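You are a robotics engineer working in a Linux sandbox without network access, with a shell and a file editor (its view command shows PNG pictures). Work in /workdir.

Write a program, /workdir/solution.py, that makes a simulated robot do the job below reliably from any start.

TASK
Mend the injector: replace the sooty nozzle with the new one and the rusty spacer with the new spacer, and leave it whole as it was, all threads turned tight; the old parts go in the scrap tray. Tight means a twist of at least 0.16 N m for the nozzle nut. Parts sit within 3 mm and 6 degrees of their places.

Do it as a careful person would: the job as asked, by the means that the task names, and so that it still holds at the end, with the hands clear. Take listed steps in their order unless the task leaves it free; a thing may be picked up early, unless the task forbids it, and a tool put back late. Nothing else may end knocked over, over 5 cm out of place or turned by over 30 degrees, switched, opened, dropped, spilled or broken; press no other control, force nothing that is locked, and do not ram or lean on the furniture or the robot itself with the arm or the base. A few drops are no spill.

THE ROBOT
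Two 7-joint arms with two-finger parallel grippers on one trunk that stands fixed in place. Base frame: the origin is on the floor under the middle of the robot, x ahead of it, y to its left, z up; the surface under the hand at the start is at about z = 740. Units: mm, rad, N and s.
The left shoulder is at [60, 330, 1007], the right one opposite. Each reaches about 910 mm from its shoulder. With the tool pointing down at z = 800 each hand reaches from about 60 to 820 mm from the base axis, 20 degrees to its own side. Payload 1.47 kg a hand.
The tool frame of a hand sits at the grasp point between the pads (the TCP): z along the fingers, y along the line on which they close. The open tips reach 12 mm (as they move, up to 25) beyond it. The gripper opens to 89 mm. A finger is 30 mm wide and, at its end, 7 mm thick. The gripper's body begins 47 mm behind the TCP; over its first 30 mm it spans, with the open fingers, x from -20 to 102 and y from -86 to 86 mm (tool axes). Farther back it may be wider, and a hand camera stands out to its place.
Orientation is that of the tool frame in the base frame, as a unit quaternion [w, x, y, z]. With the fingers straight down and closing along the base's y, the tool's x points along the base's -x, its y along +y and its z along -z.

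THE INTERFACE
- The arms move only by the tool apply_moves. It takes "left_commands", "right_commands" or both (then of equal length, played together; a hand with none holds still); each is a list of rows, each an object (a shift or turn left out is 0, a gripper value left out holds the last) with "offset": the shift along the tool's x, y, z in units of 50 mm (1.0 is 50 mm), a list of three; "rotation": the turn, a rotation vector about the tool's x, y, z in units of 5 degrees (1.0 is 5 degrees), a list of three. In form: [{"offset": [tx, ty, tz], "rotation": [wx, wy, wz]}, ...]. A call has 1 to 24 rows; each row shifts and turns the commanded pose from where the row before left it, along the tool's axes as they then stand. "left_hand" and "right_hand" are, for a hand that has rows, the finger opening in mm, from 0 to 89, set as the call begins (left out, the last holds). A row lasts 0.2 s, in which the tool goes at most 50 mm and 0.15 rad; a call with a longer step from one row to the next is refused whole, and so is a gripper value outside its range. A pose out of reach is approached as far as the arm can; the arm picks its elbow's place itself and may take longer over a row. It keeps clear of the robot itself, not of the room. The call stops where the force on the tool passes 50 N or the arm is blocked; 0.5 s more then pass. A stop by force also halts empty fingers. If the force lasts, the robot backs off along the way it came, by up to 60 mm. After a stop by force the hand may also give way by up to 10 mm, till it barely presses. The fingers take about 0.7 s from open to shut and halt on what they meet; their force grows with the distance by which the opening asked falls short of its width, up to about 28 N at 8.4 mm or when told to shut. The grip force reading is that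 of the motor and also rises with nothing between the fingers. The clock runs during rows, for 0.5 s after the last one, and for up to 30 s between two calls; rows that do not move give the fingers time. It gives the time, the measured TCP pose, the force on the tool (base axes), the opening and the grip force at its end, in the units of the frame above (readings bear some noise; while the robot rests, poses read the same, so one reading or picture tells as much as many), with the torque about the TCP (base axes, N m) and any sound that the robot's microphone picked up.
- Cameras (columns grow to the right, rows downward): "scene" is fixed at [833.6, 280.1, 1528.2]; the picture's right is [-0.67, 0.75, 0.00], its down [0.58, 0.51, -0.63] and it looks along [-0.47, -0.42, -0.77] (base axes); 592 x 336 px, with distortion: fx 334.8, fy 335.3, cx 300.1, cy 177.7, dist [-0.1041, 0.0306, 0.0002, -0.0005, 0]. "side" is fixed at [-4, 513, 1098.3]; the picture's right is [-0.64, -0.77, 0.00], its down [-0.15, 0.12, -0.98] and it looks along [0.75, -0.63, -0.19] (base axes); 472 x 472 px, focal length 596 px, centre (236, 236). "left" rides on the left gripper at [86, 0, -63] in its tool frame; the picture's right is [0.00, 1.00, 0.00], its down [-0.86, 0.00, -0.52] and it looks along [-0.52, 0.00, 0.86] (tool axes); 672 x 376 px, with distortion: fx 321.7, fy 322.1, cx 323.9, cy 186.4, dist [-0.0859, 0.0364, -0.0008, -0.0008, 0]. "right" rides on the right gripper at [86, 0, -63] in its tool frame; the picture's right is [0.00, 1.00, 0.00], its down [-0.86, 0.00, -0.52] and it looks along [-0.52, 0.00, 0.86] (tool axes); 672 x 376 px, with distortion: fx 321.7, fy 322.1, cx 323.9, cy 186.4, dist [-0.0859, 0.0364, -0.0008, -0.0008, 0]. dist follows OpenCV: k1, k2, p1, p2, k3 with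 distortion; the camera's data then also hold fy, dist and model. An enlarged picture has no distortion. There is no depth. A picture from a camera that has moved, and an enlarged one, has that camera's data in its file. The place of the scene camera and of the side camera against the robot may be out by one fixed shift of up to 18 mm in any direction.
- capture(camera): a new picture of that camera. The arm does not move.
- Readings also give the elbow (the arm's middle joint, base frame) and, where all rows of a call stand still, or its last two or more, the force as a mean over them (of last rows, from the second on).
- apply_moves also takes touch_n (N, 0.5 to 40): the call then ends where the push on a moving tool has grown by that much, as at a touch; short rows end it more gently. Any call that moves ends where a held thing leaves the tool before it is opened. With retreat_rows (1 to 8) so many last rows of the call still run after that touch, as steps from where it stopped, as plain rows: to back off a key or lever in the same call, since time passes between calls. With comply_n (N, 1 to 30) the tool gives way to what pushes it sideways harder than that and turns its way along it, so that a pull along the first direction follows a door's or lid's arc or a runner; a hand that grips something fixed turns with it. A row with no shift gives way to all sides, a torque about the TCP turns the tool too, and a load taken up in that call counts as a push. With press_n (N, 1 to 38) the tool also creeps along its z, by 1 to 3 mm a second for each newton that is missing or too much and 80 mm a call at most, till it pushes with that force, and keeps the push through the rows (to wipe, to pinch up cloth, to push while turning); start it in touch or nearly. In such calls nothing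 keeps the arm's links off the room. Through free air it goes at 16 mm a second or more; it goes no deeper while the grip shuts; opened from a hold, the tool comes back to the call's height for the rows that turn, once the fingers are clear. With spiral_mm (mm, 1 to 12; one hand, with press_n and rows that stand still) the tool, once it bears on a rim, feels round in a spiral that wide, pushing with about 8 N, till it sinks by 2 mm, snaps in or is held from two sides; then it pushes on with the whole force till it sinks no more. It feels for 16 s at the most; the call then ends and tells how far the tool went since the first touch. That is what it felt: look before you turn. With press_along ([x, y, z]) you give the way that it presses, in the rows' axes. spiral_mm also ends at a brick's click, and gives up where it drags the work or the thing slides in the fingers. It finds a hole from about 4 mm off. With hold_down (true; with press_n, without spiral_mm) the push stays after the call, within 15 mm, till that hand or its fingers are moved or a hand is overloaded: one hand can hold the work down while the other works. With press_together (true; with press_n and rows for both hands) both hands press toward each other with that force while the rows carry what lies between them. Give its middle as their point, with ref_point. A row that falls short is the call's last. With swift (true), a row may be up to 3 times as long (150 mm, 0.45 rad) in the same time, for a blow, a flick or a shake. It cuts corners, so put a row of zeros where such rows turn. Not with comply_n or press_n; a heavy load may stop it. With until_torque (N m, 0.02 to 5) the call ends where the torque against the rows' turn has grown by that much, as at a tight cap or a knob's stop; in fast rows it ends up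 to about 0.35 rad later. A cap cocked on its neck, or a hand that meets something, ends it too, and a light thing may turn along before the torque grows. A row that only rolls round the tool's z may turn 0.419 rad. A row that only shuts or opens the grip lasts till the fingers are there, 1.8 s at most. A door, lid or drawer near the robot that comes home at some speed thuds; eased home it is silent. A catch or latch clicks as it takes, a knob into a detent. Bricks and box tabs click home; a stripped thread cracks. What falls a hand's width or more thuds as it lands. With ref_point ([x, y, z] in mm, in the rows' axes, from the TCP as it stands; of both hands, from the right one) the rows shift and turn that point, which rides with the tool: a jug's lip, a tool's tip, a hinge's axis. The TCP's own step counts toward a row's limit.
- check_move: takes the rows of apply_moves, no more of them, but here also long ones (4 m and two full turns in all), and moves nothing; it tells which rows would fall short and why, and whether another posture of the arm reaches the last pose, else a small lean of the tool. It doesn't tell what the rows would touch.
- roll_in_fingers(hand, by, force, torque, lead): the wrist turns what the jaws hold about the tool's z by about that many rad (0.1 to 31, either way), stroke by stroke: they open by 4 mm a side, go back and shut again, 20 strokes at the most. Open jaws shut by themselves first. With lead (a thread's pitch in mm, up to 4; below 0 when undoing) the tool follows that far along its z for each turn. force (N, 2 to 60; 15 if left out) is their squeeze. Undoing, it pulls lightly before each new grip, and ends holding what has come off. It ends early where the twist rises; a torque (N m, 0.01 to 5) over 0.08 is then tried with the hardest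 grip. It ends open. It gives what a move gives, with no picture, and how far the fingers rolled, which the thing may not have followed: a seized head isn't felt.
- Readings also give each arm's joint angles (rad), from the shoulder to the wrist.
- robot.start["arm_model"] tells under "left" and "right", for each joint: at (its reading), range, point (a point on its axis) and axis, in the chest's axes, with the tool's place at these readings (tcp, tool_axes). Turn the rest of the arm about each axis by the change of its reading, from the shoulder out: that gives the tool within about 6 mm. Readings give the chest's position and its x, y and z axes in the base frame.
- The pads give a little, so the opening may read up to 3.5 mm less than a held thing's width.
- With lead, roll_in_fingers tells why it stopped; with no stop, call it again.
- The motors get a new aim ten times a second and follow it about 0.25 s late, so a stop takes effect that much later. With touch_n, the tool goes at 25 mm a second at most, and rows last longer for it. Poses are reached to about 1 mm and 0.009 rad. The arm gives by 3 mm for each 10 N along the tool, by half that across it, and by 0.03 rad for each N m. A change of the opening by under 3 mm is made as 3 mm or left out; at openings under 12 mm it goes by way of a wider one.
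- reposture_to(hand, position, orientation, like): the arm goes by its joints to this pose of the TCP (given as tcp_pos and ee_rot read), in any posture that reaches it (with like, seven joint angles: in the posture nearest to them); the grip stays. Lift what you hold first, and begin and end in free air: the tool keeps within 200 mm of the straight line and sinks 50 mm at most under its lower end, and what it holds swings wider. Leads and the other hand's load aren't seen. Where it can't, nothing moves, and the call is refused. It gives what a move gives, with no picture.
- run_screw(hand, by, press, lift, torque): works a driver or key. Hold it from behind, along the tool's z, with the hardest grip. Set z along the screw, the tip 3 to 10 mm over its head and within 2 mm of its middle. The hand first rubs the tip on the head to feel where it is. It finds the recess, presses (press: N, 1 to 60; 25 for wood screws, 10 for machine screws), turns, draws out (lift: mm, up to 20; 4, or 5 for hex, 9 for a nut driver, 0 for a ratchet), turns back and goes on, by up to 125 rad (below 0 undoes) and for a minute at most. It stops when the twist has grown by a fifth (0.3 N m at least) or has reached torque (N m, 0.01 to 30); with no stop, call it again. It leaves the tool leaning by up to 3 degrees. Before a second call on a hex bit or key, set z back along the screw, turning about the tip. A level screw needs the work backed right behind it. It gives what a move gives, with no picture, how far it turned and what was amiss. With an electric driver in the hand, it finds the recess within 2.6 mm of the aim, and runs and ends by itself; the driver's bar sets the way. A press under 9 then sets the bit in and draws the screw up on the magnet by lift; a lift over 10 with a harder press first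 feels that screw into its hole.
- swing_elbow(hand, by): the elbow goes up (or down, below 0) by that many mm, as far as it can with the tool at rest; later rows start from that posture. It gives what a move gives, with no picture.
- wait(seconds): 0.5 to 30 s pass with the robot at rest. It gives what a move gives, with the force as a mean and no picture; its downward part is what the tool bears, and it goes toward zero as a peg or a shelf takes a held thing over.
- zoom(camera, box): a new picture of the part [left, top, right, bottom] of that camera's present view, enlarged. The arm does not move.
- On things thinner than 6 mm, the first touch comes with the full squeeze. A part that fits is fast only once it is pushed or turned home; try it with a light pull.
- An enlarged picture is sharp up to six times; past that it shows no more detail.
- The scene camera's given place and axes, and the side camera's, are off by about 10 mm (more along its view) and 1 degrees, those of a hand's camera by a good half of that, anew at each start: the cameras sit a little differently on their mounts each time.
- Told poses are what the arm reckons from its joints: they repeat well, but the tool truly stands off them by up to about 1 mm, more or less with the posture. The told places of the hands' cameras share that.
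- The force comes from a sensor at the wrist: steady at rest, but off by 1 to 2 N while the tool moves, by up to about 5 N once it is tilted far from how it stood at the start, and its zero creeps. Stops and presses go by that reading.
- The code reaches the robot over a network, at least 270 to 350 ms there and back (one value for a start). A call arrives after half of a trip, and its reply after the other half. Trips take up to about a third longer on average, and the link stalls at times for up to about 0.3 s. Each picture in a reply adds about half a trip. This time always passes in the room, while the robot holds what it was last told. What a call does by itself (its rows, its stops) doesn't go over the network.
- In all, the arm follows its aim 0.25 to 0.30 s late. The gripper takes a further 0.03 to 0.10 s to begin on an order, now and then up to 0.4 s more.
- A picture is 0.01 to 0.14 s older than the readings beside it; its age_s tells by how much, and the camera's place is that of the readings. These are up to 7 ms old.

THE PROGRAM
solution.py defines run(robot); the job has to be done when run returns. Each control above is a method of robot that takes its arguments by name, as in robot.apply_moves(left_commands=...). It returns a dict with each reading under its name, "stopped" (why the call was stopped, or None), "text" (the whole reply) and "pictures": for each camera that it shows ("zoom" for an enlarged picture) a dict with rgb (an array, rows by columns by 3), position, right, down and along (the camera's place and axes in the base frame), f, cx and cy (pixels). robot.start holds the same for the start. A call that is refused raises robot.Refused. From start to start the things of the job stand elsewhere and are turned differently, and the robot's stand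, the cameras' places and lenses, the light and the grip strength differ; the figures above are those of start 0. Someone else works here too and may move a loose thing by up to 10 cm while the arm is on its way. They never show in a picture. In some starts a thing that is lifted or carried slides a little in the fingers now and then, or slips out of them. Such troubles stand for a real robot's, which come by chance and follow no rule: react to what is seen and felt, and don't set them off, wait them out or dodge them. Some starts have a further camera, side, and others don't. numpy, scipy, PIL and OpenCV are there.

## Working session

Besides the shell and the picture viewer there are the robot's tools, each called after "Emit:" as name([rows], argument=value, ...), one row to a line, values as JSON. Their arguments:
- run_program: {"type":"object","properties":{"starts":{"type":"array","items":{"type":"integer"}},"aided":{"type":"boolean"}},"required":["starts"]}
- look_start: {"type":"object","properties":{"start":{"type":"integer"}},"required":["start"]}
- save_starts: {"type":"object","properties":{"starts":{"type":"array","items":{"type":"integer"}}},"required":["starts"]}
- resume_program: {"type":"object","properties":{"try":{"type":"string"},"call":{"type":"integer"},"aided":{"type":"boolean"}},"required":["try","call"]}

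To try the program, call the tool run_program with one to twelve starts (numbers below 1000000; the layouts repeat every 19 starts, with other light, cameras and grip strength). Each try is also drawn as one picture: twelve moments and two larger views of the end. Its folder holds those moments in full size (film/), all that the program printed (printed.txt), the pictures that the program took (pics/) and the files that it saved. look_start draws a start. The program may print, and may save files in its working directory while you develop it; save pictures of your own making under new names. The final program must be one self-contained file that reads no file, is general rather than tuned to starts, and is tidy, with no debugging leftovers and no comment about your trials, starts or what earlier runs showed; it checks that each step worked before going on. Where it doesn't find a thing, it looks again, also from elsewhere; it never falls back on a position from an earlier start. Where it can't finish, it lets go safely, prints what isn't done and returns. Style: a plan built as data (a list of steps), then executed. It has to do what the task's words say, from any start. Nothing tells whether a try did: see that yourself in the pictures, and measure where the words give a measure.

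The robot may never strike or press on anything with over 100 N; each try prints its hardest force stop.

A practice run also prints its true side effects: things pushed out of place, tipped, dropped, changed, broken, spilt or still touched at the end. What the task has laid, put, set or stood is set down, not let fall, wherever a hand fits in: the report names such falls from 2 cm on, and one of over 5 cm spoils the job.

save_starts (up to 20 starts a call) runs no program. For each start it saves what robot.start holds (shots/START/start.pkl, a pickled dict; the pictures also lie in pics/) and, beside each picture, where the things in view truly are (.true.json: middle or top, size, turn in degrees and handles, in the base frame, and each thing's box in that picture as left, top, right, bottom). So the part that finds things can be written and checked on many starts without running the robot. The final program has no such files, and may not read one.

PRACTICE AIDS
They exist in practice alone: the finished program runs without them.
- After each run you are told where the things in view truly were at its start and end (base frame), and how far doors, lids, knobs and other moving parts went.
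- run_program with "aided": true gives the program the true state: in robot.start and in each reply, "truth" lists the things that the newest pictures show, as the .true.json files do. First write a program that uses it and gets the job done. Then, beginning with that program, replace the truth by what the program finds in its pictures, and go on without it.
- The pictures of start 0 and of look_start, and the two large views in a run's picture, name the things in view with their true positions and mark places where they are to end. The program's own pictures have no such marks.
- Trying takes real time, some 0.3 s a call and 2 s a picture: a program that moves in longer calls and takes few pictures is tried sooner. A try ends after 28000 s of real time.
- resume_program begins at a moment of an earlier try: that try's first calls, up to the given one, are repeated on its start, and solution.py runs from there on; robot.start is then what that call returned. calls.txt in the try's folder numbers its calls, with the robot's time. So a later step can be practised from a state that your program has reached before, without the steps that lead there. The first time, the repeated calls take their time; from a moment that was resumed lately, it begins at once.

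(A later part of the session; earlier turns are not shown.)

```bash
cd /workdir && for s in 2 5; do echo "== $s"; sed -n '/STEP the nut tightened/,/STEP the scrap/p' runs/014_start$s/dev.txt | grep "roll\|height\|fit" | cut -c1-300; done; for s in 0 1 3 6; do echo "== $s"; sed -n '/STEP the nut tightened/,/STEP the scrap/p' runs/014_start$s/dev.txt | grep "roll\|height\|fit" | cut -c1-300; done; sed -n '/STEP the new spacer/,/STEP the new noz/p' runs/014_start5/dev.txt | grep -v "repos\|colour" | cut -c1-420
```

```text
== 2
[326 815s]          l roll_ {'by': 31, 'lead': 1.5, 'force': 40, 'torque': 0.25} [424.9, -30.2, 868.5] F [-0.3, -0.7, 0.8] o 53.5 elb 276.2 ['fingers rolled: 18.5', 'strokes: 7']
[327 862s]          l roll_ {'by': 31, 'lead': 1.5, 'force': 40, 'torque': 0.25} [425.2, -30.1, 866.9] F [-0.4, -0.4, 0.5] o 52.4 elb 260.1 ['fingers rolled: 6.842', 'strokes: 5', 'stopped: the twist at the wrist rose to the torque asked for']
[333 871s]     fit on injector: nut 0.50 [425.66 -31.78 851.25] [ 0.02 -0.02  1.  ] TRUE [425.0, -30.0, 849.0] 0
[333 871s]    nut height [ 0.55 -0.43 85.25]
[341 900s]          l roll_ {'by': 31, 'lead': 1.5, 'force': 40, 'torque': 0.25} [425.6, -30.7, 868.2] F [-1.0, -0.5, 0.6] o 52.1 elb 245.2 ['fingers rolled: 0.017', 'strokes: 2', 'stopped: the twist at the wrist rose to the torque asked for']
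[347 908s]     fit on injector: nut 0.52 [425.6  -31.8  851.26] [ 0.02 -0.02  1.  ] TRUE [425.0, -30.0, 849.0] 0
[347 908s]    nut height [ 0.46 -0.43 85.27]
[355 938s]          l roll_ {'by': 31, 'lead': 1.5, 'force': 40, 'torque': 0.25} [425.4, -30.7, 868.6] F [-0.5, -0.6, 0.5] o 51.5 elb 242.8 ['fingers rolled: 0.0', 'strokes: 2', 'stopped: the twist at the wrist rose to the torque asked for']
[361 946s]     fit on injector: nut 0.44 [424.62 -30.91 849.49] [-0.01  0.01  1.  ] TRUE [425.0, -30.0, 849.0] 0
[361 946s]    nut height [ 0.22 -0.24 83.5 ]
== 5
[321 837s]          l roll_ {'by': 31, 'lead': 1.5, 'force': 40, 'torque': 0.25} [374.8, -29.9, 864.4] F [-0.2, -0.1, -0.3] o 51.5 elb 275.0 ['fingers rolled: 18.5', 'strokes: 7']
[322 884s]          l roll_ {'by': 31, 'lead': 1.5, 'force': 40, 'torque': 0.25} [375.2, -30.1, 863.6] F [-0.2, 0.0, -0.1] o 51.5 elb 264.8 ['fingers rolled: 6.336', 'strokes: 5', 'stopped: the twist at the wrist rose to the torque asked for']
[328 892s]     fit on injector: nut 0.59 [375.64 -29.69 849.91] [ 0.01 -0.01  1.  ] TRUE [375.0, -30.0, 849.0] 0
[328 892s]    nut height [ 0.17 -0.38 84.52]
[336 922s]          l roll_ {'by': 31, 'lead': 1.5, 'force': 40, 'torque': 0.25} [374.5, -29.4, 864.5] F [-0.2, -0.2, 0.0] o 51.5 elb 266.8 ['fingers rolled: 0.017', 'strokes: 2', 'stopped: the twist at the wrist rose to the torque asked for']
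[342 930s]     fit on injector: nut 0.47 [376.16 -30.29 851.21] [ 0.03 -0.02  1.  ] TRUE [375.0, -30.0, 849.0] 0
[342 930s]    nut height [ 0.35 -0.64 85.83]
[350 959s]          l roll_ {'by': 31, 'lead': 1.5, 'force': 40, 'torque': 0.25} [374.5, -29.2, 867.4] F [-0.4, -0.1, 0.0] o 51.5 elb 268.2 ['fingers rolled: 0.0', 'strokes: 2', 'stopped: the twist at the wrist rose to the torque asked for']
[356 968s]     fit on injector: nut 0.51 [375.82 -29.82 850.17] [ 0.02 -0.01  1.  ] TRUE [375.0, -30.0, 849.0] 0
[356 968s]    nut height [ 0.17 -0.36 84.78]
[364 997s]          l roll_ {'by': 31, 'lead': 1.5, 'force': 40, 'torque': 0.25} [374.3, -29.1, 867.2] F [-0.5, 0.0, -0.2] o 51.5 elb 269.0 ['fingers rolled: 0.0', 'strokes: 2', 'stopped: the twist at the wrist rose to the torque asked for']
[370 1006s]     fit on injector: nut 0.50 [376.31 -29.96 851.03] [ 0.03 -0.02  1.  ] TRUE [375.0, -30.0, 849.0] 0
[370 1006s]    nut height [ 0.5  -0.33 85.64]
[378 1035s]          l roll_ {'by': 31, 'lead': 1.5, 'force': 40, 'torque': 0.25} [374.7, -29.5, 867.1] F [-0.6, -0.2, -0.1] o 51.5 elb 267.9 ['fingers rolled: 0.0', 'strokes: 2', 'stopped: the twist at the wrist rose to the torque asked for']
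[384 1044s]     fit on injector: nut 0.59 [375.12 -28.93 848.52] [0. 0. 1.] TRUE [375.0, -30.0, 849.0] 0
[384 1044s]    nut height [-0.08  0.15 83.12]
== 0
== 1
[403 999s]          l roll_ {'by': 31, 'lead': 1.5, 'force': 40, 'torque': 0.25} [574.5, -30.3, 865.6] F [-0.4, 0.1, 0.1] o 52.3 elb 267.1 ['fingers rolled: 18.675', 'strokes: 7']
[404 1037s]          l roll_ {'by': 31, 'lead': 1.5, 'force': 40, 'torque': 0.25} [574.5, -30.2, 864.2] F [-0.3, -0.2, 0.3] o 51.6 elb 254.0 ['fingers rolled: 5.568', 'strokes: 4', 'stopped: the twist at the wrist rose to the torque asked for']
[410 1048s]     fit on injector: nut 0.55 [574.64 -29.38 847.12] [-0.02  0.01  1.  ] TRUE [575.0, -30.0, 849.0] 0
[410 1048s]    nut height [-0.16  0.37 81.62]
== 3
[346 861s]          l roll_ {'by': 31, 'lead': 1.5, 'force': 40, 'torque': 0.25} [374.9, -30.0, 865.9] F [-0.2, 1.5, -0.6] o 51.5 elb 275.1 ['fingers rolled: 18.5', 'strokes: 7']
[347 908s]          l roll_ {'by': 31, 'lead': 1.5, 'force': 40, 'torque': 0.25} [374.7, -29.7, 864.4] F [-0.2, 1.4, -0.8] o 51.5 elb 266.9 ['fingers rolled: 6.336', 'strokes: 5', 'stopped: the twist at the wrist rose to the torque asked for']
[353 917s]     fit on injector: nut 0.68 [375.45 -29.18 848.14] [ 0.01 -0.    1.  ] TRUE [375.0, -30.0, 849.0] 0
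[353 917s]    nut height [-0.29  0.36 82.74]
== 6
[318 801s]          l roll_ {'by': 31, 'lead': 1.5, 'force': 40, 'torque': 0.25} [474.8, -130.1, 867.3] F [-0.1, -0.1, 0.1] o 52.4 elb 230.9 ['fingers rolled: 18.675', 'strokes: 7']
[319 850s]          l roll_ {'by': 31, 'lead': 1.5, 'force': 40, 'torque': 0.25} [474.7, -130.5, 865.8] F [-0.3, -0.1, 0.0] o 53.6 elb 198.1 ['fingers rolled: 6.685', 'strokes: 5', 'stopped: the twist at the wrist rose to the torque asked for']
[325 858s]     fit on injector: nut 0.72 [ 474.8  -130.92  848.71] [-0. -0.  1.] TRUE [475.0, -130.0, 849.0] 0
[325 858s]    nut height [-0.01  0.08 83.01]
[190 527s] STEP the new spacer fitted
[191 529s]          r apply {'right_hand': 60} [374.5, -247.8, 1002.5] F [-0.8, 0.1, -0.7] o 59.6 elb -320.9 []
[195 536s]     fit new spacer 0.61 [276.84 189.34 746.5 ] [0. 0. 1.] TRUE [278.0, 187.0, 746.0] 0
[195 536s]     fit new nozzle 0.23 [278.19 190.96 767.5 ] [0. 0. 1.] TRUE [435.0, -102.0, 767.0] 0
[195 536s]    grip new spacer [276.84 189.34 768.  ] twist 0.00 lean 0.00 room 46
[197 539s]          r apply {'right_hand': np.float64(38.0)} [277.6, 189.0, 1002.6] F [-0.7, 0.2, -0.7] o 37.5 elb -205.0 []
[198 545s]          r apply {'touch_n': 5} [276.8, 188.9, 884.3] F [-1.0, 0.1, -0.6] o 37.5 elb -185.0 []
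[199 549s]          r apply {'touch_n': 5} [276.7, 189.2, 810.7] F [-0.8, 0.3, -0.7] o 37.5 elb -161.1 []
[200 549s]     fit new spacer 0.63 [277.61 188.34 746.5 ] [0. 0. 1.] TRUE [278.0, 187.0, 746.0] 0
[200 549s]     fit new nozzle 0.15 [280.19 194.31 767.5 ] [0. 0. 1.] TRUE [435.0, -102.0, 767.0] 0
[201 550s]          r apply {} [277.6, 188.8, 811.4] F [-0.8, 0.3, -0.6] o 37.5 elb -161.1 []
[202 553s]          r apply {'touch_n': 4} [278.0, 188.3, 776.4] F [-0.9, 0.2, -0.5] o 37.5 elb -145.9 []
[203 554s]          r apply {'touch_n': 3} [277.9, 188.5, 769.4] F [-1.0, 0.1, -1.0] o 37.5 elb -143.9 []
[204 556s]          r apply {'right_hand': 0} [278.0, 188.7, 768.9] F [-1.0, 0.3, -0.4] o 23.5 elb -143.0 []
[205 558s]          r apply {} [277.8, 187.8, 789.9] F [-0.8, 0.2, -1.2] o 23.5 elb -151.9 []
[206 561s]          r apply {} [277.6, 188.2, 1004.1] F [-1.0, 0.2, -1.0] o 23.5 elb -206.1 []
[209 571s]          r apply {'touch_n': 5} [375.0, -28.5, 898.1] F [-0.9, 0.2, -1.1] o 23.5 elb -294.1 []
[210 571s]     fit in hand 0.59 [372.88 -29.93 873.7 ] [0.01 0.   1.  ] 
[210 571s]    in hand: moved [-2.07 -0.09  2.  ] axis [ 0.01 -0.   -1.  ] score 0.59
[210 571s]    align [2.12 1.47 0.  ] [ 0. -0.  0.]
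[211 573s]          r apply {} [376.5, -26.9, 898.1] F [-0.9, 0.3, -1.0] o 23.5 elb -294.1 []
[212 574s]          r apply {'touch_n': 5} [377.0, -26.9, 892.6] F [-0.9, 0.2, -1.1] o 23.5 elb -294.0 []
[213 574s]     fit in hand 0.58 [374.84 -27.92 868.33] [0.01 0.   1.  ] 
[213 574s]    in hand: moved [ 0.26 -0.33 -0.13] axis [ 0.01 -0.   -1.  ] score 0.58
[213 574s]    align [ 0.15 -0.54  0.  ] [ 0. -0.  0.]
[214 576s]          r apply {} [378.1, -27.6, 892.9] F [-1.0, 0.1, -1.0] o 23.5 elb -294.0 []
[215 577s]          r apply {'touch_n': 5} [378.1, -27.6, 893.0] F [-1.1, 0.1, -1.0] o 23.5 elb -294.0 []
[216 577s]     fit in hand 0.59 [375.57 -28.75 868.34] [0.01 0.   1.  ] 
[216 577s]    in hand: moved [-0.34 -0.16  0.39] axis [ 0. -0. -1.] score 0.59
[216 577s]    align [-0.59  0.27  0.  ] [ 0. -0.  0.]
[217 580s]          r apply {} [377.1, -26.7, 892.8] F [-1.1, 0.3, -1.0] o 23.5 elb -294.0 []
[218 581s]          r apply {'touch_n': 5} [377.1, -26.7, 892.8] F [-0.9, 0.1, -1.0] o 23.5 elb -294.0 []
[219 581s]     fit in hand 0.59 [374.7  -27.89 868.29] [0.01 0.   1.  ] 
[219 581s]    in hand: moved [ 0.07  0.12 -0.14] axis [ 0. -0. -1.] score 0.59
[219 581s]    align [ 0.28 -0.58  0.  ] [ 0. -0.  0.]
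[220 583s]          r apply {} [377.2, -28.2, 892.5] F [-0.9, 0.2, -0.9] o 23.5 elb -294.1 []
[221 586s]          r apply {'touch_n': 3} [377.4, -27.3, 882.6] F [-1.2, 0.0, -0.8] o 23.5 elb -294.1 ["stopped in row 10 (right hand): the force on the tool changed by as much as was asked; the commanded pose now lies on the row's line, as far along as the tool got"]
[221 586s]    lowered to [377.4 -27.3 882.6] over seat 16.6
[222 588s]          r apply {'press_n': 8, 'spiral_mm': 3} [376.7, -28.0, 874.7] F [-1.4, 0.0, -0.9] o 23.2 elb -294.0 ['the right tool went since the first touch: [-0.7, -0.8, -7.4]', 'stopped in row 4 (right hand): it sank and bears again, or is held from two sides; the commanded pose is now the measured one']
[222 588s]    spiral to [376.7 -28.  874.7] over seat 8.7
[223 591s]          r wait {'seconds': 2} [376.7, -28.0, 874.7] F [-1.2, 0.1, -1.0] o 23.2 elb -294.0 []
[224 593s]          r apply {} [376.5, -27.8, 894.9] F [-1.0, 0.3, -0.8] o 23.2 elb -294.0 []
[225 595s]          r apply {} [376.3, -28.1, 1002.9] F [-1.1, 0.2, -1.0] o 23.2 elb -297.1 []
[227 602s]          r apply {'touch_n': 5} [375.1, -28.5, 899.9] F [-1.1, 0.3, -0.9] o 23.2 elb -294.0 []
[228 602s]     fit in hand 0.55 [372.78 -30.11 875.83] [0.09 0.09 0.99] 
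[228 602s]    in hand: moved [-1.02  0.23 -0.5 ] axis [ 0.13 -0.   -0.99] score 0.55
[228 602s]    align [-0.   -0.46  0.  ] [ 4.97 -5.15  0.  ]
[229 604s]          r apply {} [376.0, -29.0, 900.0] F [-1.1, 0.1, -1.0] o 23.2 elb -296.0 []
[230 605s]          r apply {'touch_n': 5} [375.6, -29.1, 892.6] F [-0.9, 0.2, -0.8] o 23.2 elb -296.2 []
[231 605s]     fit in hand 0.56 [375.13 -28.77 868.36] [-0.  0.  1.] 
[231 605s]    in hand: moved [-0.28 -0.12 -0.03] axis [ 0.12 -0.   -0.99] score 0.56
[231 605s]    align [-0.19  0.3   0.  ] [ 0.  0. -0.]
[232 608s]          r apply {'touch_n': 3} [375.1, -29.3, 882.2] F [-1.3, 0.0, -0.5] o 23.2 elb -295.0 ["stopped in row 9 (right hand): the force on the tool changed by as much as was asked; the commanded pose now lies on the row's line, as far along as the tool got"]
[232 608s]    lowered to [375.1 -29.3 882.2] over seat 16.5
[233 612s]          r apply {'press_n': 8, 'spiral_mm': 3} [374.6, -29.6, 863.4] F [-1.2, 0.2, -0.5] o 23.2 elb -293.9 ['the right tool went since the first touch: [-0.3, -0.4, -18.3]', 'stopped in row 4 (right hand): it sank and bears again, or is held from two sides; the commanded pose is now the measured one']
[233 612s]    spiral to [374.6 -29.6 863.4] over seat -2.3
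[234 613s]          r apply {'right_hand': np.float64(38.0)} [374.6, -29.6, 863.4] F [-1.1, 0.2, -0.4] o 37.5 elb -293.9 []
[235 615s]          r apply {} [375.1, -29.7, 883.1] F [-1.1, 0.2, -0.6] o 37.5 elb -295.1 []
[236 617s]          r apply {} [374.1, -29.7, 1002.3] F [-1.1, 0.2, -0.7] o 37.5 elb -303.0 []
[237 618s]          r apply {'right_hand': 60} [374.3, -29.5, 1002.3] F [-1.1, 0.1, -0.5] o 59.6 elb -303.0 []
[239 621s]          r apply {} [375.0, -28.8, 950.8] F [-1.2, 0.1, 0.0] o 59.6 elb -295.2 []
[240 621s]     fit on injector: new spacer 0.56 [374.66 -28.5  840.25] [ 0.01 -0.01  1.  ] TRUE [375.0, -30.0, 841.0] 0
[240 621s]    seat error of new spacer [-0.35  0.02 -1.25] tilt 0.8
[240 621s] STEP the new nozzle fitted
```

```bash
cd /workdir; wc -l dev/core.py; sed -n 1,420p dev/core.py
```

```text
1271 dev/core.py
"""Mend the injector: fit the new spacer and nozzle, scrap the old ones, tighten the nut.

Things are found with the hand cameras, by colour and then by fitting the outline of each
turned part to the edges in an enlarged picture. PLAN lists the steps. Each step checks its
own result and raises Trouble where that fails; it is then tried again from a fresh look.
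Lengths are in mm, angles in rad, places in the base frame.
"""
from collections import namedtuple
from functools import cached_property

import cv2
import numpy as np
from scipy.optimize import least_squares
from scipy.spatial.transform import Rotation
from devtools import note, shot, Logged  #dev

X, Y, Z = np.eye(3)

TABLE = 740             # rough level of the table, set right by touch
PIN_TOP = 115           # heights over the table, from here on
LOOKOUT = 210           # for a close view of the injector
TRAVEL = 262
OVERHEAD = 290          # over everything that stands on the table
TRAY_FLOOR, TRAY_RIM = 4, 30
TRAY_SIZE = np.array([150, 120])
PITCH = 1.5
THREAD_DEPTH = 6        # how far the nut goes down its thread
TORQUE = 0.25           # N m
FINGERTIP = 25.5        # how far the nearly shut fingers reach beyond the TCP
FINGER_GAP = 14         # how much wider than a part the fingers open
CAMERA_PITCH = 0.543    # the lean at which a hand's camera looks straight down
LEAN_RANGE = (-0.52, 0.96)
GOOD_FIT, SURE_FIT = 0.42, 0.58
TRIES = 6

Pose = namedtuple('Pose', 'foot axis')
Fit = namedtuple('Fit', 'score foot axis')
Tray = namedtuple('Tray', 'middle axes')


class Trouble(Exception):
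    """A step did not work out."""


def rot(vector):
    return Rotation.from_rotvec(vector).as_matrix()


def unit(vectors):
    return vectors / np.linalg.norm(vectors, axis=-1, keepdims=True)


def wrap(angle):
    return (angle + np.pi) % (2 * np.pi) - np.pi


def heading(angle):
    return np.array([np.cos(angle), np.sin(angle), 0])


def level(point, z):
    return np.array([point[0], point[1], z], float)


def apart(one, other):
    """The distance seen from above."""
    return np.linalg.norm(one[..., :2] - other[..., :2], axis=-1)


def tilt(axis):
    return np.arccos(np.clip(axis[2], -1, 1))


def disc(size):
    return cv2.getStructuringElement(cv2.MORPH_ELLIPSE, (int(size) | 1,) * 2)


# ------------------------------------------------------------------------------ the parts

class Shape:
    """A turned shape, given by the corners (radius, height) of its half section."""
    CELL = 0.1

    def __init__(self, corners, hold=0, ends=(1,)):
        self.corners = np.array(corners, float)
        self.radius, self.height = self.corners.max(0)
        self.hold = hold        # the height at which it is gripped
        self.ends = ends        # the ways up that it can stand and that can be told apart
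        solid = np.zeros((int(self.height / self.CELL) + 4, int(self.radius / self.CELL) + 4), np.uint8)
        cv2.fillPoly(solid, [np.round(self.corners / self.CELL + [0, 1]).astype(np.int32)], 1)
        self.solid = cv2.erode(solid, np.ones((5, 5))) > 0

    def middle(self, pose):
        return pose.foot + pose.axis * self.height / 2

    def lowest(self, pose):
        radii, heights = self.corners.T
        return pose.foot[2] + (heights * pose.axis[2] - radii * np.hypot(*pose.axis[:2])).min()

    def resting(self, point):
        """The poses in which it can rest on a level surface at this point."""
        standing = [Pose(point + Z * self.height * (end < 0), Z * end) for end in self.ends]
        lying = [Pose(point + Z * self.radius - heading(angle) * self.height / 2, heading(angle))
                 for angle in np.arange(24) * np.pi / 12]
        return standing + lying

    def edges(self, pose, eye):
        """Points and directions of the rims and outlines that can be seen from eye."""
        side = unit(np.cross(pose.axis, eye - pose.foot) + 1e-6 * np.cross(pose.axis, [1, 2, 3]))
        frame = np.array([np.cross(side, pose.axis), side, pose.axis])
        eye = frame @ (eye - pose.foot)
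        points, ways = [], []
        for r, h in self.corners[self.corners[:, 0] > 0]:
            turn = np.linspace(0, 2 * np.pi, int(4 * r), endpoint=False)
            points.append(np.c_[r * np.cos(turn), r * np.sin(turn), h + 0 * turn])
            ways.append(np.c_[-np.sin(turn), np.cos(turn), 0 * turn])
        for (r0, h0), (r1, h1) in zip(self.corners, self.corners[1:]):
            if h1 - h0 < 3:
                continue
            cos = (r0 + (r1 - r0) / (h1 - h0) * (eye[2] - h0)) / max(eye[0], 1e-6)
            for sin in np.array([-1, 1]) * np.sqrt(1 - cos ** 2) if abs(cos) < 1 else ():
                ends = np.array([[r0 * cos, r0 * sin, h0], [r1 * cos, r1 * sin, h1]])
                points.append(np.linspace(*ends, int((h1 - h0) / 1.5) + 2)[1:-1])
                ways.append(np.tile(unit(ends[1] - ends[0]), (len(points[-1]), 1)))
        points, ways = np.vstack(points), np.vstack(ways)
        rays = points[:, None] + unit(eye - points)[:, None] * np.geomspace(0.5, 90, 50)[:, None]
        rows = np.clip(rays[..., 2] / self.CELL + 1.5, 0, self.solid.shape[0] - 1)
        columns = np.minimum(np.hypot(rays[..., 0], rays[..., 1]) / self.CELL + 0.5, self.solid.shape[1] - 1)
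        seen = ~self.solid[rows.astype(int), columns.astype(int)].any(1)
        return pose.foot + points[seen] @ frame, ways[seen] @ frame


SPACER = Shape([(3.6, 0.8), (4.4, 0), (12, 0), (12, 11.4), (11.4, 12), (4.4, 12), (3.6, 11.2)], hold=6)
NOZZLE = Shape([(0, 12), (3.6, 12), (3.6, 0), (12, 0), (12, 20.5), (10.5, 22), (6, 22), (6, 48.5),
                (2, 54), (0, 54)], hold=11)
NUT = Shape([(13, 46), (13, 0), (17.2, 0), (17.3, 50.3), (16.8, 51), (7.9, 51), (7, 50), (7, 46)],
            hold=26, ends=(1, -1))
# The nut with a nozzle standing out of it: screwed home, and only put on.
CROWN, LOOSE_CROWN = (Shape([(0, 0), (17.4, 0), (17.4, 50.3), (16.9, 51), (7.8, 51), (6.1, 51), (6.1, top - 5.4),
                             (2, top), (0, top)]) for top in (77.8, 77.8 - THREAD_DEPTH))
# What the whole injector hides, from the table up.
COLUMN = Shape([(0, 0), (22, 0), (22, 140), (10, 167), (0, 167)])


class Part:
    def __init__(self, name, shape, colour, seat, guide=PIN_TOP):
        self.name, self.shape, self.colour = name, shape, colour
        self.seat = seat            # the height of its foot over the table when it is in its place
        self.guide = guide          # the height of the tip over which it is slid on
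        self.pose = None            # where it was last seen or felt
        self.mistaken = []          # where something else was taken for it from afar

    def seen_at(self, fit):
        upturned = self.shape is SPACER and fit.axis[2] < -0.1
        self.pose = Pose(fit.foot + fit.axis * SPACER.height, -fit.axis) if upturned else Pose(fit.foot, fit.axis)

    @property
    def middle(self):
        return self.shape.middle(self.pose)

    @property
    def handle(self):
        return self.pose.foot + self.pose.axis * self.shape.hold

    @property
    def width(self):
        return 2 * self.shape.radius


# ------------------------------------------------------------------------------ seeing

class View:
    """An enlarged picture, with its camera's place corrected by the mount's error."""

    def __init__(self, picture, mount, wood):
        self.picture, self.wood = picture, wood
        self.f, self.centre = picture['f'], np.array([picture['cx'], picture['cy']])
        self.size = np.array(picture['rgb'].shape[1::-1])
        self.remount(mount)
        self.slope_maps = {}

    def remount(self, mount):
        axes = np.array([self.picture[key] for key in ('right', 'down', 'along')])
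        self.eye = self.picture['position'] + mount[:3] @ axes
        self.axes = rot(mount[3:]) @ axes

    def project(self, points):
        seen = (points - self.eye) @ self.axes.T
        return seen[..., :2] / np.maximum(seen[..., 2:], 1) * self.f + self.centre

    def shows(self, pixels, border=2):
        return ((pixels >= border) & (pixels < self.size - border)).all(-1)

    def scale(self, point):
        """Pixels to the millimetre at this point."""
        return self.f / max(self.axes[2] @ (point - self.eye), 1)

    def meet(self, pixels, point, normal=Z):
        """Where the rays of these pixels meet the plane through point."""
        rays = ((pixels - self.centre) / self.f) @ self.axes[:2] + self.axes[2]
        return self.eye + rays * ((point - self.eye) @ normal / (rays @ normal))[..., None]

    @cached_property
    def tones(self):
        """Lightness, redness and yellowness, on a scale of logarithms."""
        red, green, blue = np.log(self.picture['rgb'].astype(np.float32) + 10).transpose(2, 0, 1)
        return np.dstack([(red + 2 * green + blue) / 4, red - green, green - blue])

    @cached_property
    def colours(self):
        """Masks of the materials, told by how they differ from the table's wood."""
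        light, red, yellow = (cv2.GaussianBlur(self.tones, (0, 0), 1.2) - self.wood).transpose(2, 0, 1)
        steel = (yellow < -0.13) & (red < 0.1)
        gleam = (self.picture['rgb'][..., 1] > 235) & (yellow > -0.05)
        return {
            'wood': (red + yellow + 0.15 * light > -0.15) & (red < 0.18) & (yellow < 0.2) & (light > -0.9),
            'paint': (yellow >= 0.2) & (light > -0.3) & (red < 0.08),
            'brass': (yellow > 0.22) & (red < 0.45) | gleam,
            'steel': steel & (light > -1),
            'paper': steel & (light > 0),
            'plate': steel & (red < -0.13),
            'tray': (red > 0.27) & (yellow < 0.05),
            'soot': (light < -0.85) & (red < 0.12) & (yellow < 0.05),
            'rust': (light < -0.2) & (red > 0.12) & (red < 0.45) & (np.abs(yellow - 0.04) < 0.16),
        }

    def slopes(self, blur):
        """The tensor of the picture's gradients, in units of its noise."""
        blur = max(1.0, round(blur * 4) / 4)
        if blur not in self.slope_maps:
            tones = cv2.GaussianBlur(self.tones * np.float32([1, 2, 2]), (0, 0), blur)
            du, dv = cv2.Sobel(tones, -1, 1, 0), cv2.Sobel(tones, -1, 0, 1)
            slopes = np.dstack([(du * du).sum(2), (du * dv).sum(2), (dv * dv).sum(2)])
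            self.slope_maps[blur] = slopes / (np.median(slopes[..., 0] + slopes[..., 2]) + 1e-6)
        return self.slope_maps[blur]

    def outline(self, shape, pose):
        """The shape's edge points, with their pixels, normals and weights in this picture."""
        points, ways = shape.edges(pose, self.eye)
        pixels = self.project(points)
        along = self.project(points + 0.1 * ways) - pixels + 1e-9
        lengths = np.linalg.norm(along, axis=1)
        return points, pixels, unit(along)[:, ::-1] * [1, -1], lengths / lengths.mean()

    def silhouette(self, shape, pose):
        """The mask of the pixels that the shape covers."""
        mask = np.zeros(self.size[::-1], np.uint8)
        across = unit(np.cross(pose.axis, [1, 2, 3]))
        ring = rot(np.outer(np.arange(24) * np.pi / 12, pose.axis)) @ across
        rims = [self.project(pose.foot + h * pose.axis + r * ring) for r, h in shape.corners]
        for pair in zip(rims, rims[1:]):
            cv2.fillConvexPoly(mask, cv2.convexHull(np.vstack(pair).astype(np.int32)), 1)
        return mask > 0

    def patches(self, mask, z, smallest, largest):
        """The middles, at the level z, of the patches of about that size that lie on the bench."""
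        mask = cv2.morphologyEx(mask.astype(np.uint8), cv2.MORPH_CLOSE, disc(7))
        bench = self.colours['wood'] | self.colours['paint'] | self.colours['tray']
        count, labels, stats, _ = cv2.connectedComponentsWithStats(mask)
        found = []
        for label, (left, top, width, height, area) in list(enumerate(stats))[1:]:
            point = self.meet(np.array([left + width / 2, top + height / 2]), z * Z)
            scale = self.scale(point)
            if np.sqrt(area) / scale > smallest and max(width, height) / scale < largest:
                patch = (labels == label).astype(np.uint8)
                if bench[cv2.dilate(patch, disc(13)) > cv2.dilate(patch, disc(7))].mean() > 0.35:
                    found.append(point)
        return found


def power_across(slopes, normals):
    u, v = normals[..., 0], normals[..., 1]
    return np.maximum(slopes[..., 0] * u * u + 2 * slopes[..., 1] * u * v + slopes[..., 2] * v * v, 0)


def slide(view, shape, guesses, reach, normal=Z):
    """Slide each guessed pose over the picture, in the plane of that normal; the best come first."""
    scale = view.scale(shape.middle(guesses[0]))
    shrink = min(1.0, 1.5 / scale)
    span = int(reach * scale * shrink) + 1
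    slopes = view.slopes(0.3 * scale)
    maps = []
    for angle in np.arange(12) * np.pi / 12:
        clear = (power_across(slopes, heading(angle)) / (slopes[..., 0] + slopes[..., 2] + 6)) ** 4
        clear = cv2.resize(clear.astype(np.float32), None, fx=shrink, fy=shrink, interpolation=cv2.INTER_AREA)
        maps.append(np.pad(clear - 0.7 * cv2.GaussianBlur(clear, (0, 0), 4), 2 * span))
    fits = []
    for guess in guesses:
        _, pixels, normals, weights = view.outline(shape, guess)
        bins = np.round(np.arctan2(normals[:, 1], normals[:, 0]) * 12 / np.pi).astype(int) % 12
        corners = np.round((pixels + 0.5) * shrink - 0.5).astype(int) + span
        total = np.zeros((2 * span + 1,) * 2)
        for (u, v), index, weight in zip(corners, bins, weights):
            patch = maps[index][v:v + len(total), u:u + len(total)]
            if min(u, v) >= 0 and patch.shape == total.shape:
                total += weight * patch
        shift = (np.array(np.unravel_index(total.argmax(), total.shape))[::-1] - span) / shrink
        middle = shape.middle(guess)
        moved = view.meet(view.project(middle) + shift, middle, normal) - middle
        fits.append(Fit(total.max() / len(pixels), guess.foot + moved, guess.axis))
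    return sorted(fits, key=lambda fit: -fit.score)


def nearest_edges(slopes, pixels, normals, reach):
    """How far along its normal each point's edge lies, and how clear that edge is."""
    steps = np.linspace(-reach, reach, 21)
    line = (pixels[:, None] + steps[:, None] * normals[:, None]).astype(np.float32)
    found = cv2.remap(slopes, line, None, cv2.INTER_LINEAR)
    power = power_across(found, normals[:, None])
    clear = (power / (found[..., 0] + found[..., 2] + 3)) ** 2
    peak = (power[:, 1:-1] >= power[:, :-2]) & (power[:, 1:-1] > power[:, 2:])
    merit = peak * clear[:, 1:-1] * np.exp(-2 * (steps[1:-1] / reach) ** 2)
    index, best = np.arange(len(merit)), merit.argmax(1)
    before, at, after = (np.sqrt(power[index, best + k]) for k in range(3))
    between = np.clip(0.5 * (after - before) / (np.abs(2 * at - before - after) + 1e-6), -0.5, 0.5)
    return steps[best + 1] + between * reach / 10, merit[index, best]


def refine(view, shape, pose, shifts, turns=(), reaches=(2, 1.2, 0.8, 0.6, 0.6)):
    """Shift and turn the shape, in the given ways only, till its edges lie on the picture's.

    The score, from 0 to 1, is high only where edges of every direction are matched.
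    """
    scale = view.scale(shape.middle(pose))
    slopes = view.slopes(0.2 * scale)
    for reach in np.maximum(np.array(reaches) * scale, 2.5):
        points, pixels, normals, weights = view.outline(shape, pose)
        offsets, merit = nearest_edges(slopes, pixels, normals, reach)
        middle = shape.middle(pose)
        moves = list(shifts) + [np.cross(turn, points - middle) / 20 for turn in turns]
        effect = np.array([((view.project(points + move / 10) - pixels) * normals).sum(1) * 10 for move in moves])
        step = np.zeros(len(moves))
        for _ in range(4):
            trust = effect * weights * merit / (1 + (3 * (offsets - step @ effect) / reach) ** 2)
            step = np.linalg.solve(trust @ effect.T + np.eye(len(moves)), trust @ offsets)
        axis = rot(step[len(shifts):] @ np.reshape(turns, (-1, 3)) / 20) @ pose.axis
        pose = Pose(middle + step[:len(shifts)] @ np.array(shifts) - axis * shape.height / 2, axis)
    across = (normals @ np.array([heading(angle)[:2] for angle in np.arange(8) * np.pi / 8]).T) ** 4
    weakest = ((weights * merit) @ across / (weights @ across)).min()
    return Fit(np.sqrt((weights * merit).mean() * weakest), *pose)


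def best(fits):
    return max(fits, key=lambda fit: fit.score)


def fit_resting(view, shape, point, reach):
    """The best pose of a shape that stands or lies near this point of the bench."""
    fits = slide(view, shape, shape.resting(point), reach)[:3]
    flat = best(refine(view, shape, fit, [X, Y], [Z]) for fit in fits)
    free = best(refine(view, shape, fit, [X, Y, Z], [X, Y, Z], (3, 2, 2, 1.2, 0.8, 0.6, 0.6)) for fit in fits)
    propped = free.score > flat.score + 0.05 and -2 < shape.lowest(free) - point[2] < 32
    return free if propped else flat


def colour_of(view, shape, pose):
    """Whether the shape at this pose looks like brass, soot, rust or bright steel."""
    inside = view.silhouette(shape, pose)
    if not inside.any():
        return None
    note('      colour', ' '.join('%s %.2f' % (c, view.colours[c][inside].mean()) for c in ('brass', 'steel', 'soot', 'rust', 'tray')), np.median(view.tones[inside], 0) - view.wood, 'p85 %.2f' % (np.percentile(view.tones[inside][:, 0], 85) - view.wood[0]), level=2)  #dev
    for colour, share in (('brass', 0.3), ('rust', 0.45), ('tray', 0.5)):
        if view.colours[colour][inside].mean() > share:
            return colour
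    dull = np.percentile(view.tones[inside][:, 0], 85) < view.wood[0] - 0.55
    return 'soot' if dull and shape is NOZZLE else 'steel'


def fit_tray(view, table):
    """The tray, if the picture shows the whole of it, and the middle of what it shows."""
    mask = cv2.morphologyEx(view.colours['tray'].astype(np.uint8), cv2.MORPH_OPEN, disc(3))
    contours = cv2.findContours(mask, cv2.RETR_EXTERNAL, cv2.CHAIN_APPROX_SIMPLE)[0]
    if not contours:
        return None, None
    hull = cv2.convexHull(max(contours, key=cv2.contourArea))[:, 0].astype(float)
    low, high = (np.float32(view.meet(hull, (table + z) * Z)[:, :2]) for z in (2, TRAY_RIM))
    area, footprint = cv2.intersectConvexConvex(low, high)
    if area < 3000:
        return None, None
    middle, size, angle = cv2.minAreaRect(footprint)
    middle = level(middle, table + TRAY_FLOOR)
    note('    tray', middle, size, angle, level=2)  #dev
    if np.abs(sorted(size, reverse=True) - TRAY_SIZE).max() > 10:
        return None, middle
    angle = np.radians(angle + 90 * (size[0] < size[1]))
    return Tray(middle, np.array([heading(angle), heading(angle + np.pi / 2)])), middle


class Chart:
    """The table from above: where it is bare, and what stands on it, as columns (x, y, top)."""
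    CELL = 4

    def __init__(self, views, origin):
        steps = np.mgrid[-280:420:self.CELL, -520:640:self.CELL, 0:1]
        self.cells = origin + steps[..., 0].transpose(1, 2, 0)
        self.origin = origin
        seen, bare, paper = np.zeros((3,) + self.cells.shape[:2], bool)
        for view in views:
            pixels = view.project(self.cells)
            shown = view.shows(pixels)
            u, v = pixels[shown].astype(int).T
            seen |= shown
            bare[shown] |= (view.colours['wood'] | view.colours['paint'])[v, u]
            paper[shown] |= view.colours['paper'][v, u]
        bare = cv2.morphologyEx(bare.astype(np.uint8), cv2.MORPH_OPEN, disc(3))
        top = self.hulls(bare, 10000)
        tall = self.hulls(cv2.morphologyEx(np.uint8(paper > bare), cv2.MORPH_OPEN, disc(5)), 200)
        if top.any():
            tall |= self.cells[..., 1] < self.cells[top][:, 1].min() - 40
        self.tall = self.columns(tall > cv2.erode(np.uint8(tall), disc(3)), OVERHEAD - 20)
        self.low = self.columns((cv2.erode(np.uint8(top), disc(5)) > bare) & seen & ~tall, 25)
        self.elbow_room = cv2.distanceTransform(bare, cv2.DIST_L2, 5) * self.CELL
        shot('chart', np.dstack([bare * 120, tall * 255, ((cv2.erode(np.uint8(top), disc(5)) > bare) & seen) * 255]).astype(np.uint8)[::-1, ::-1])  #dev

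    @staticmethod
    def hulls(mask, least_area):
        filled = np.zeros_like(mask)
        for contour in cv2.findContours(mask, cv2.RETR_EXTERNAL, cv2.CHAIN_APPROX_SIMPLE)[0]:
            if cv2.contourArea(contour) > least_area:
                cv2.fillConvexPoly(filled, cv2.convexHull(contour), 1)
```

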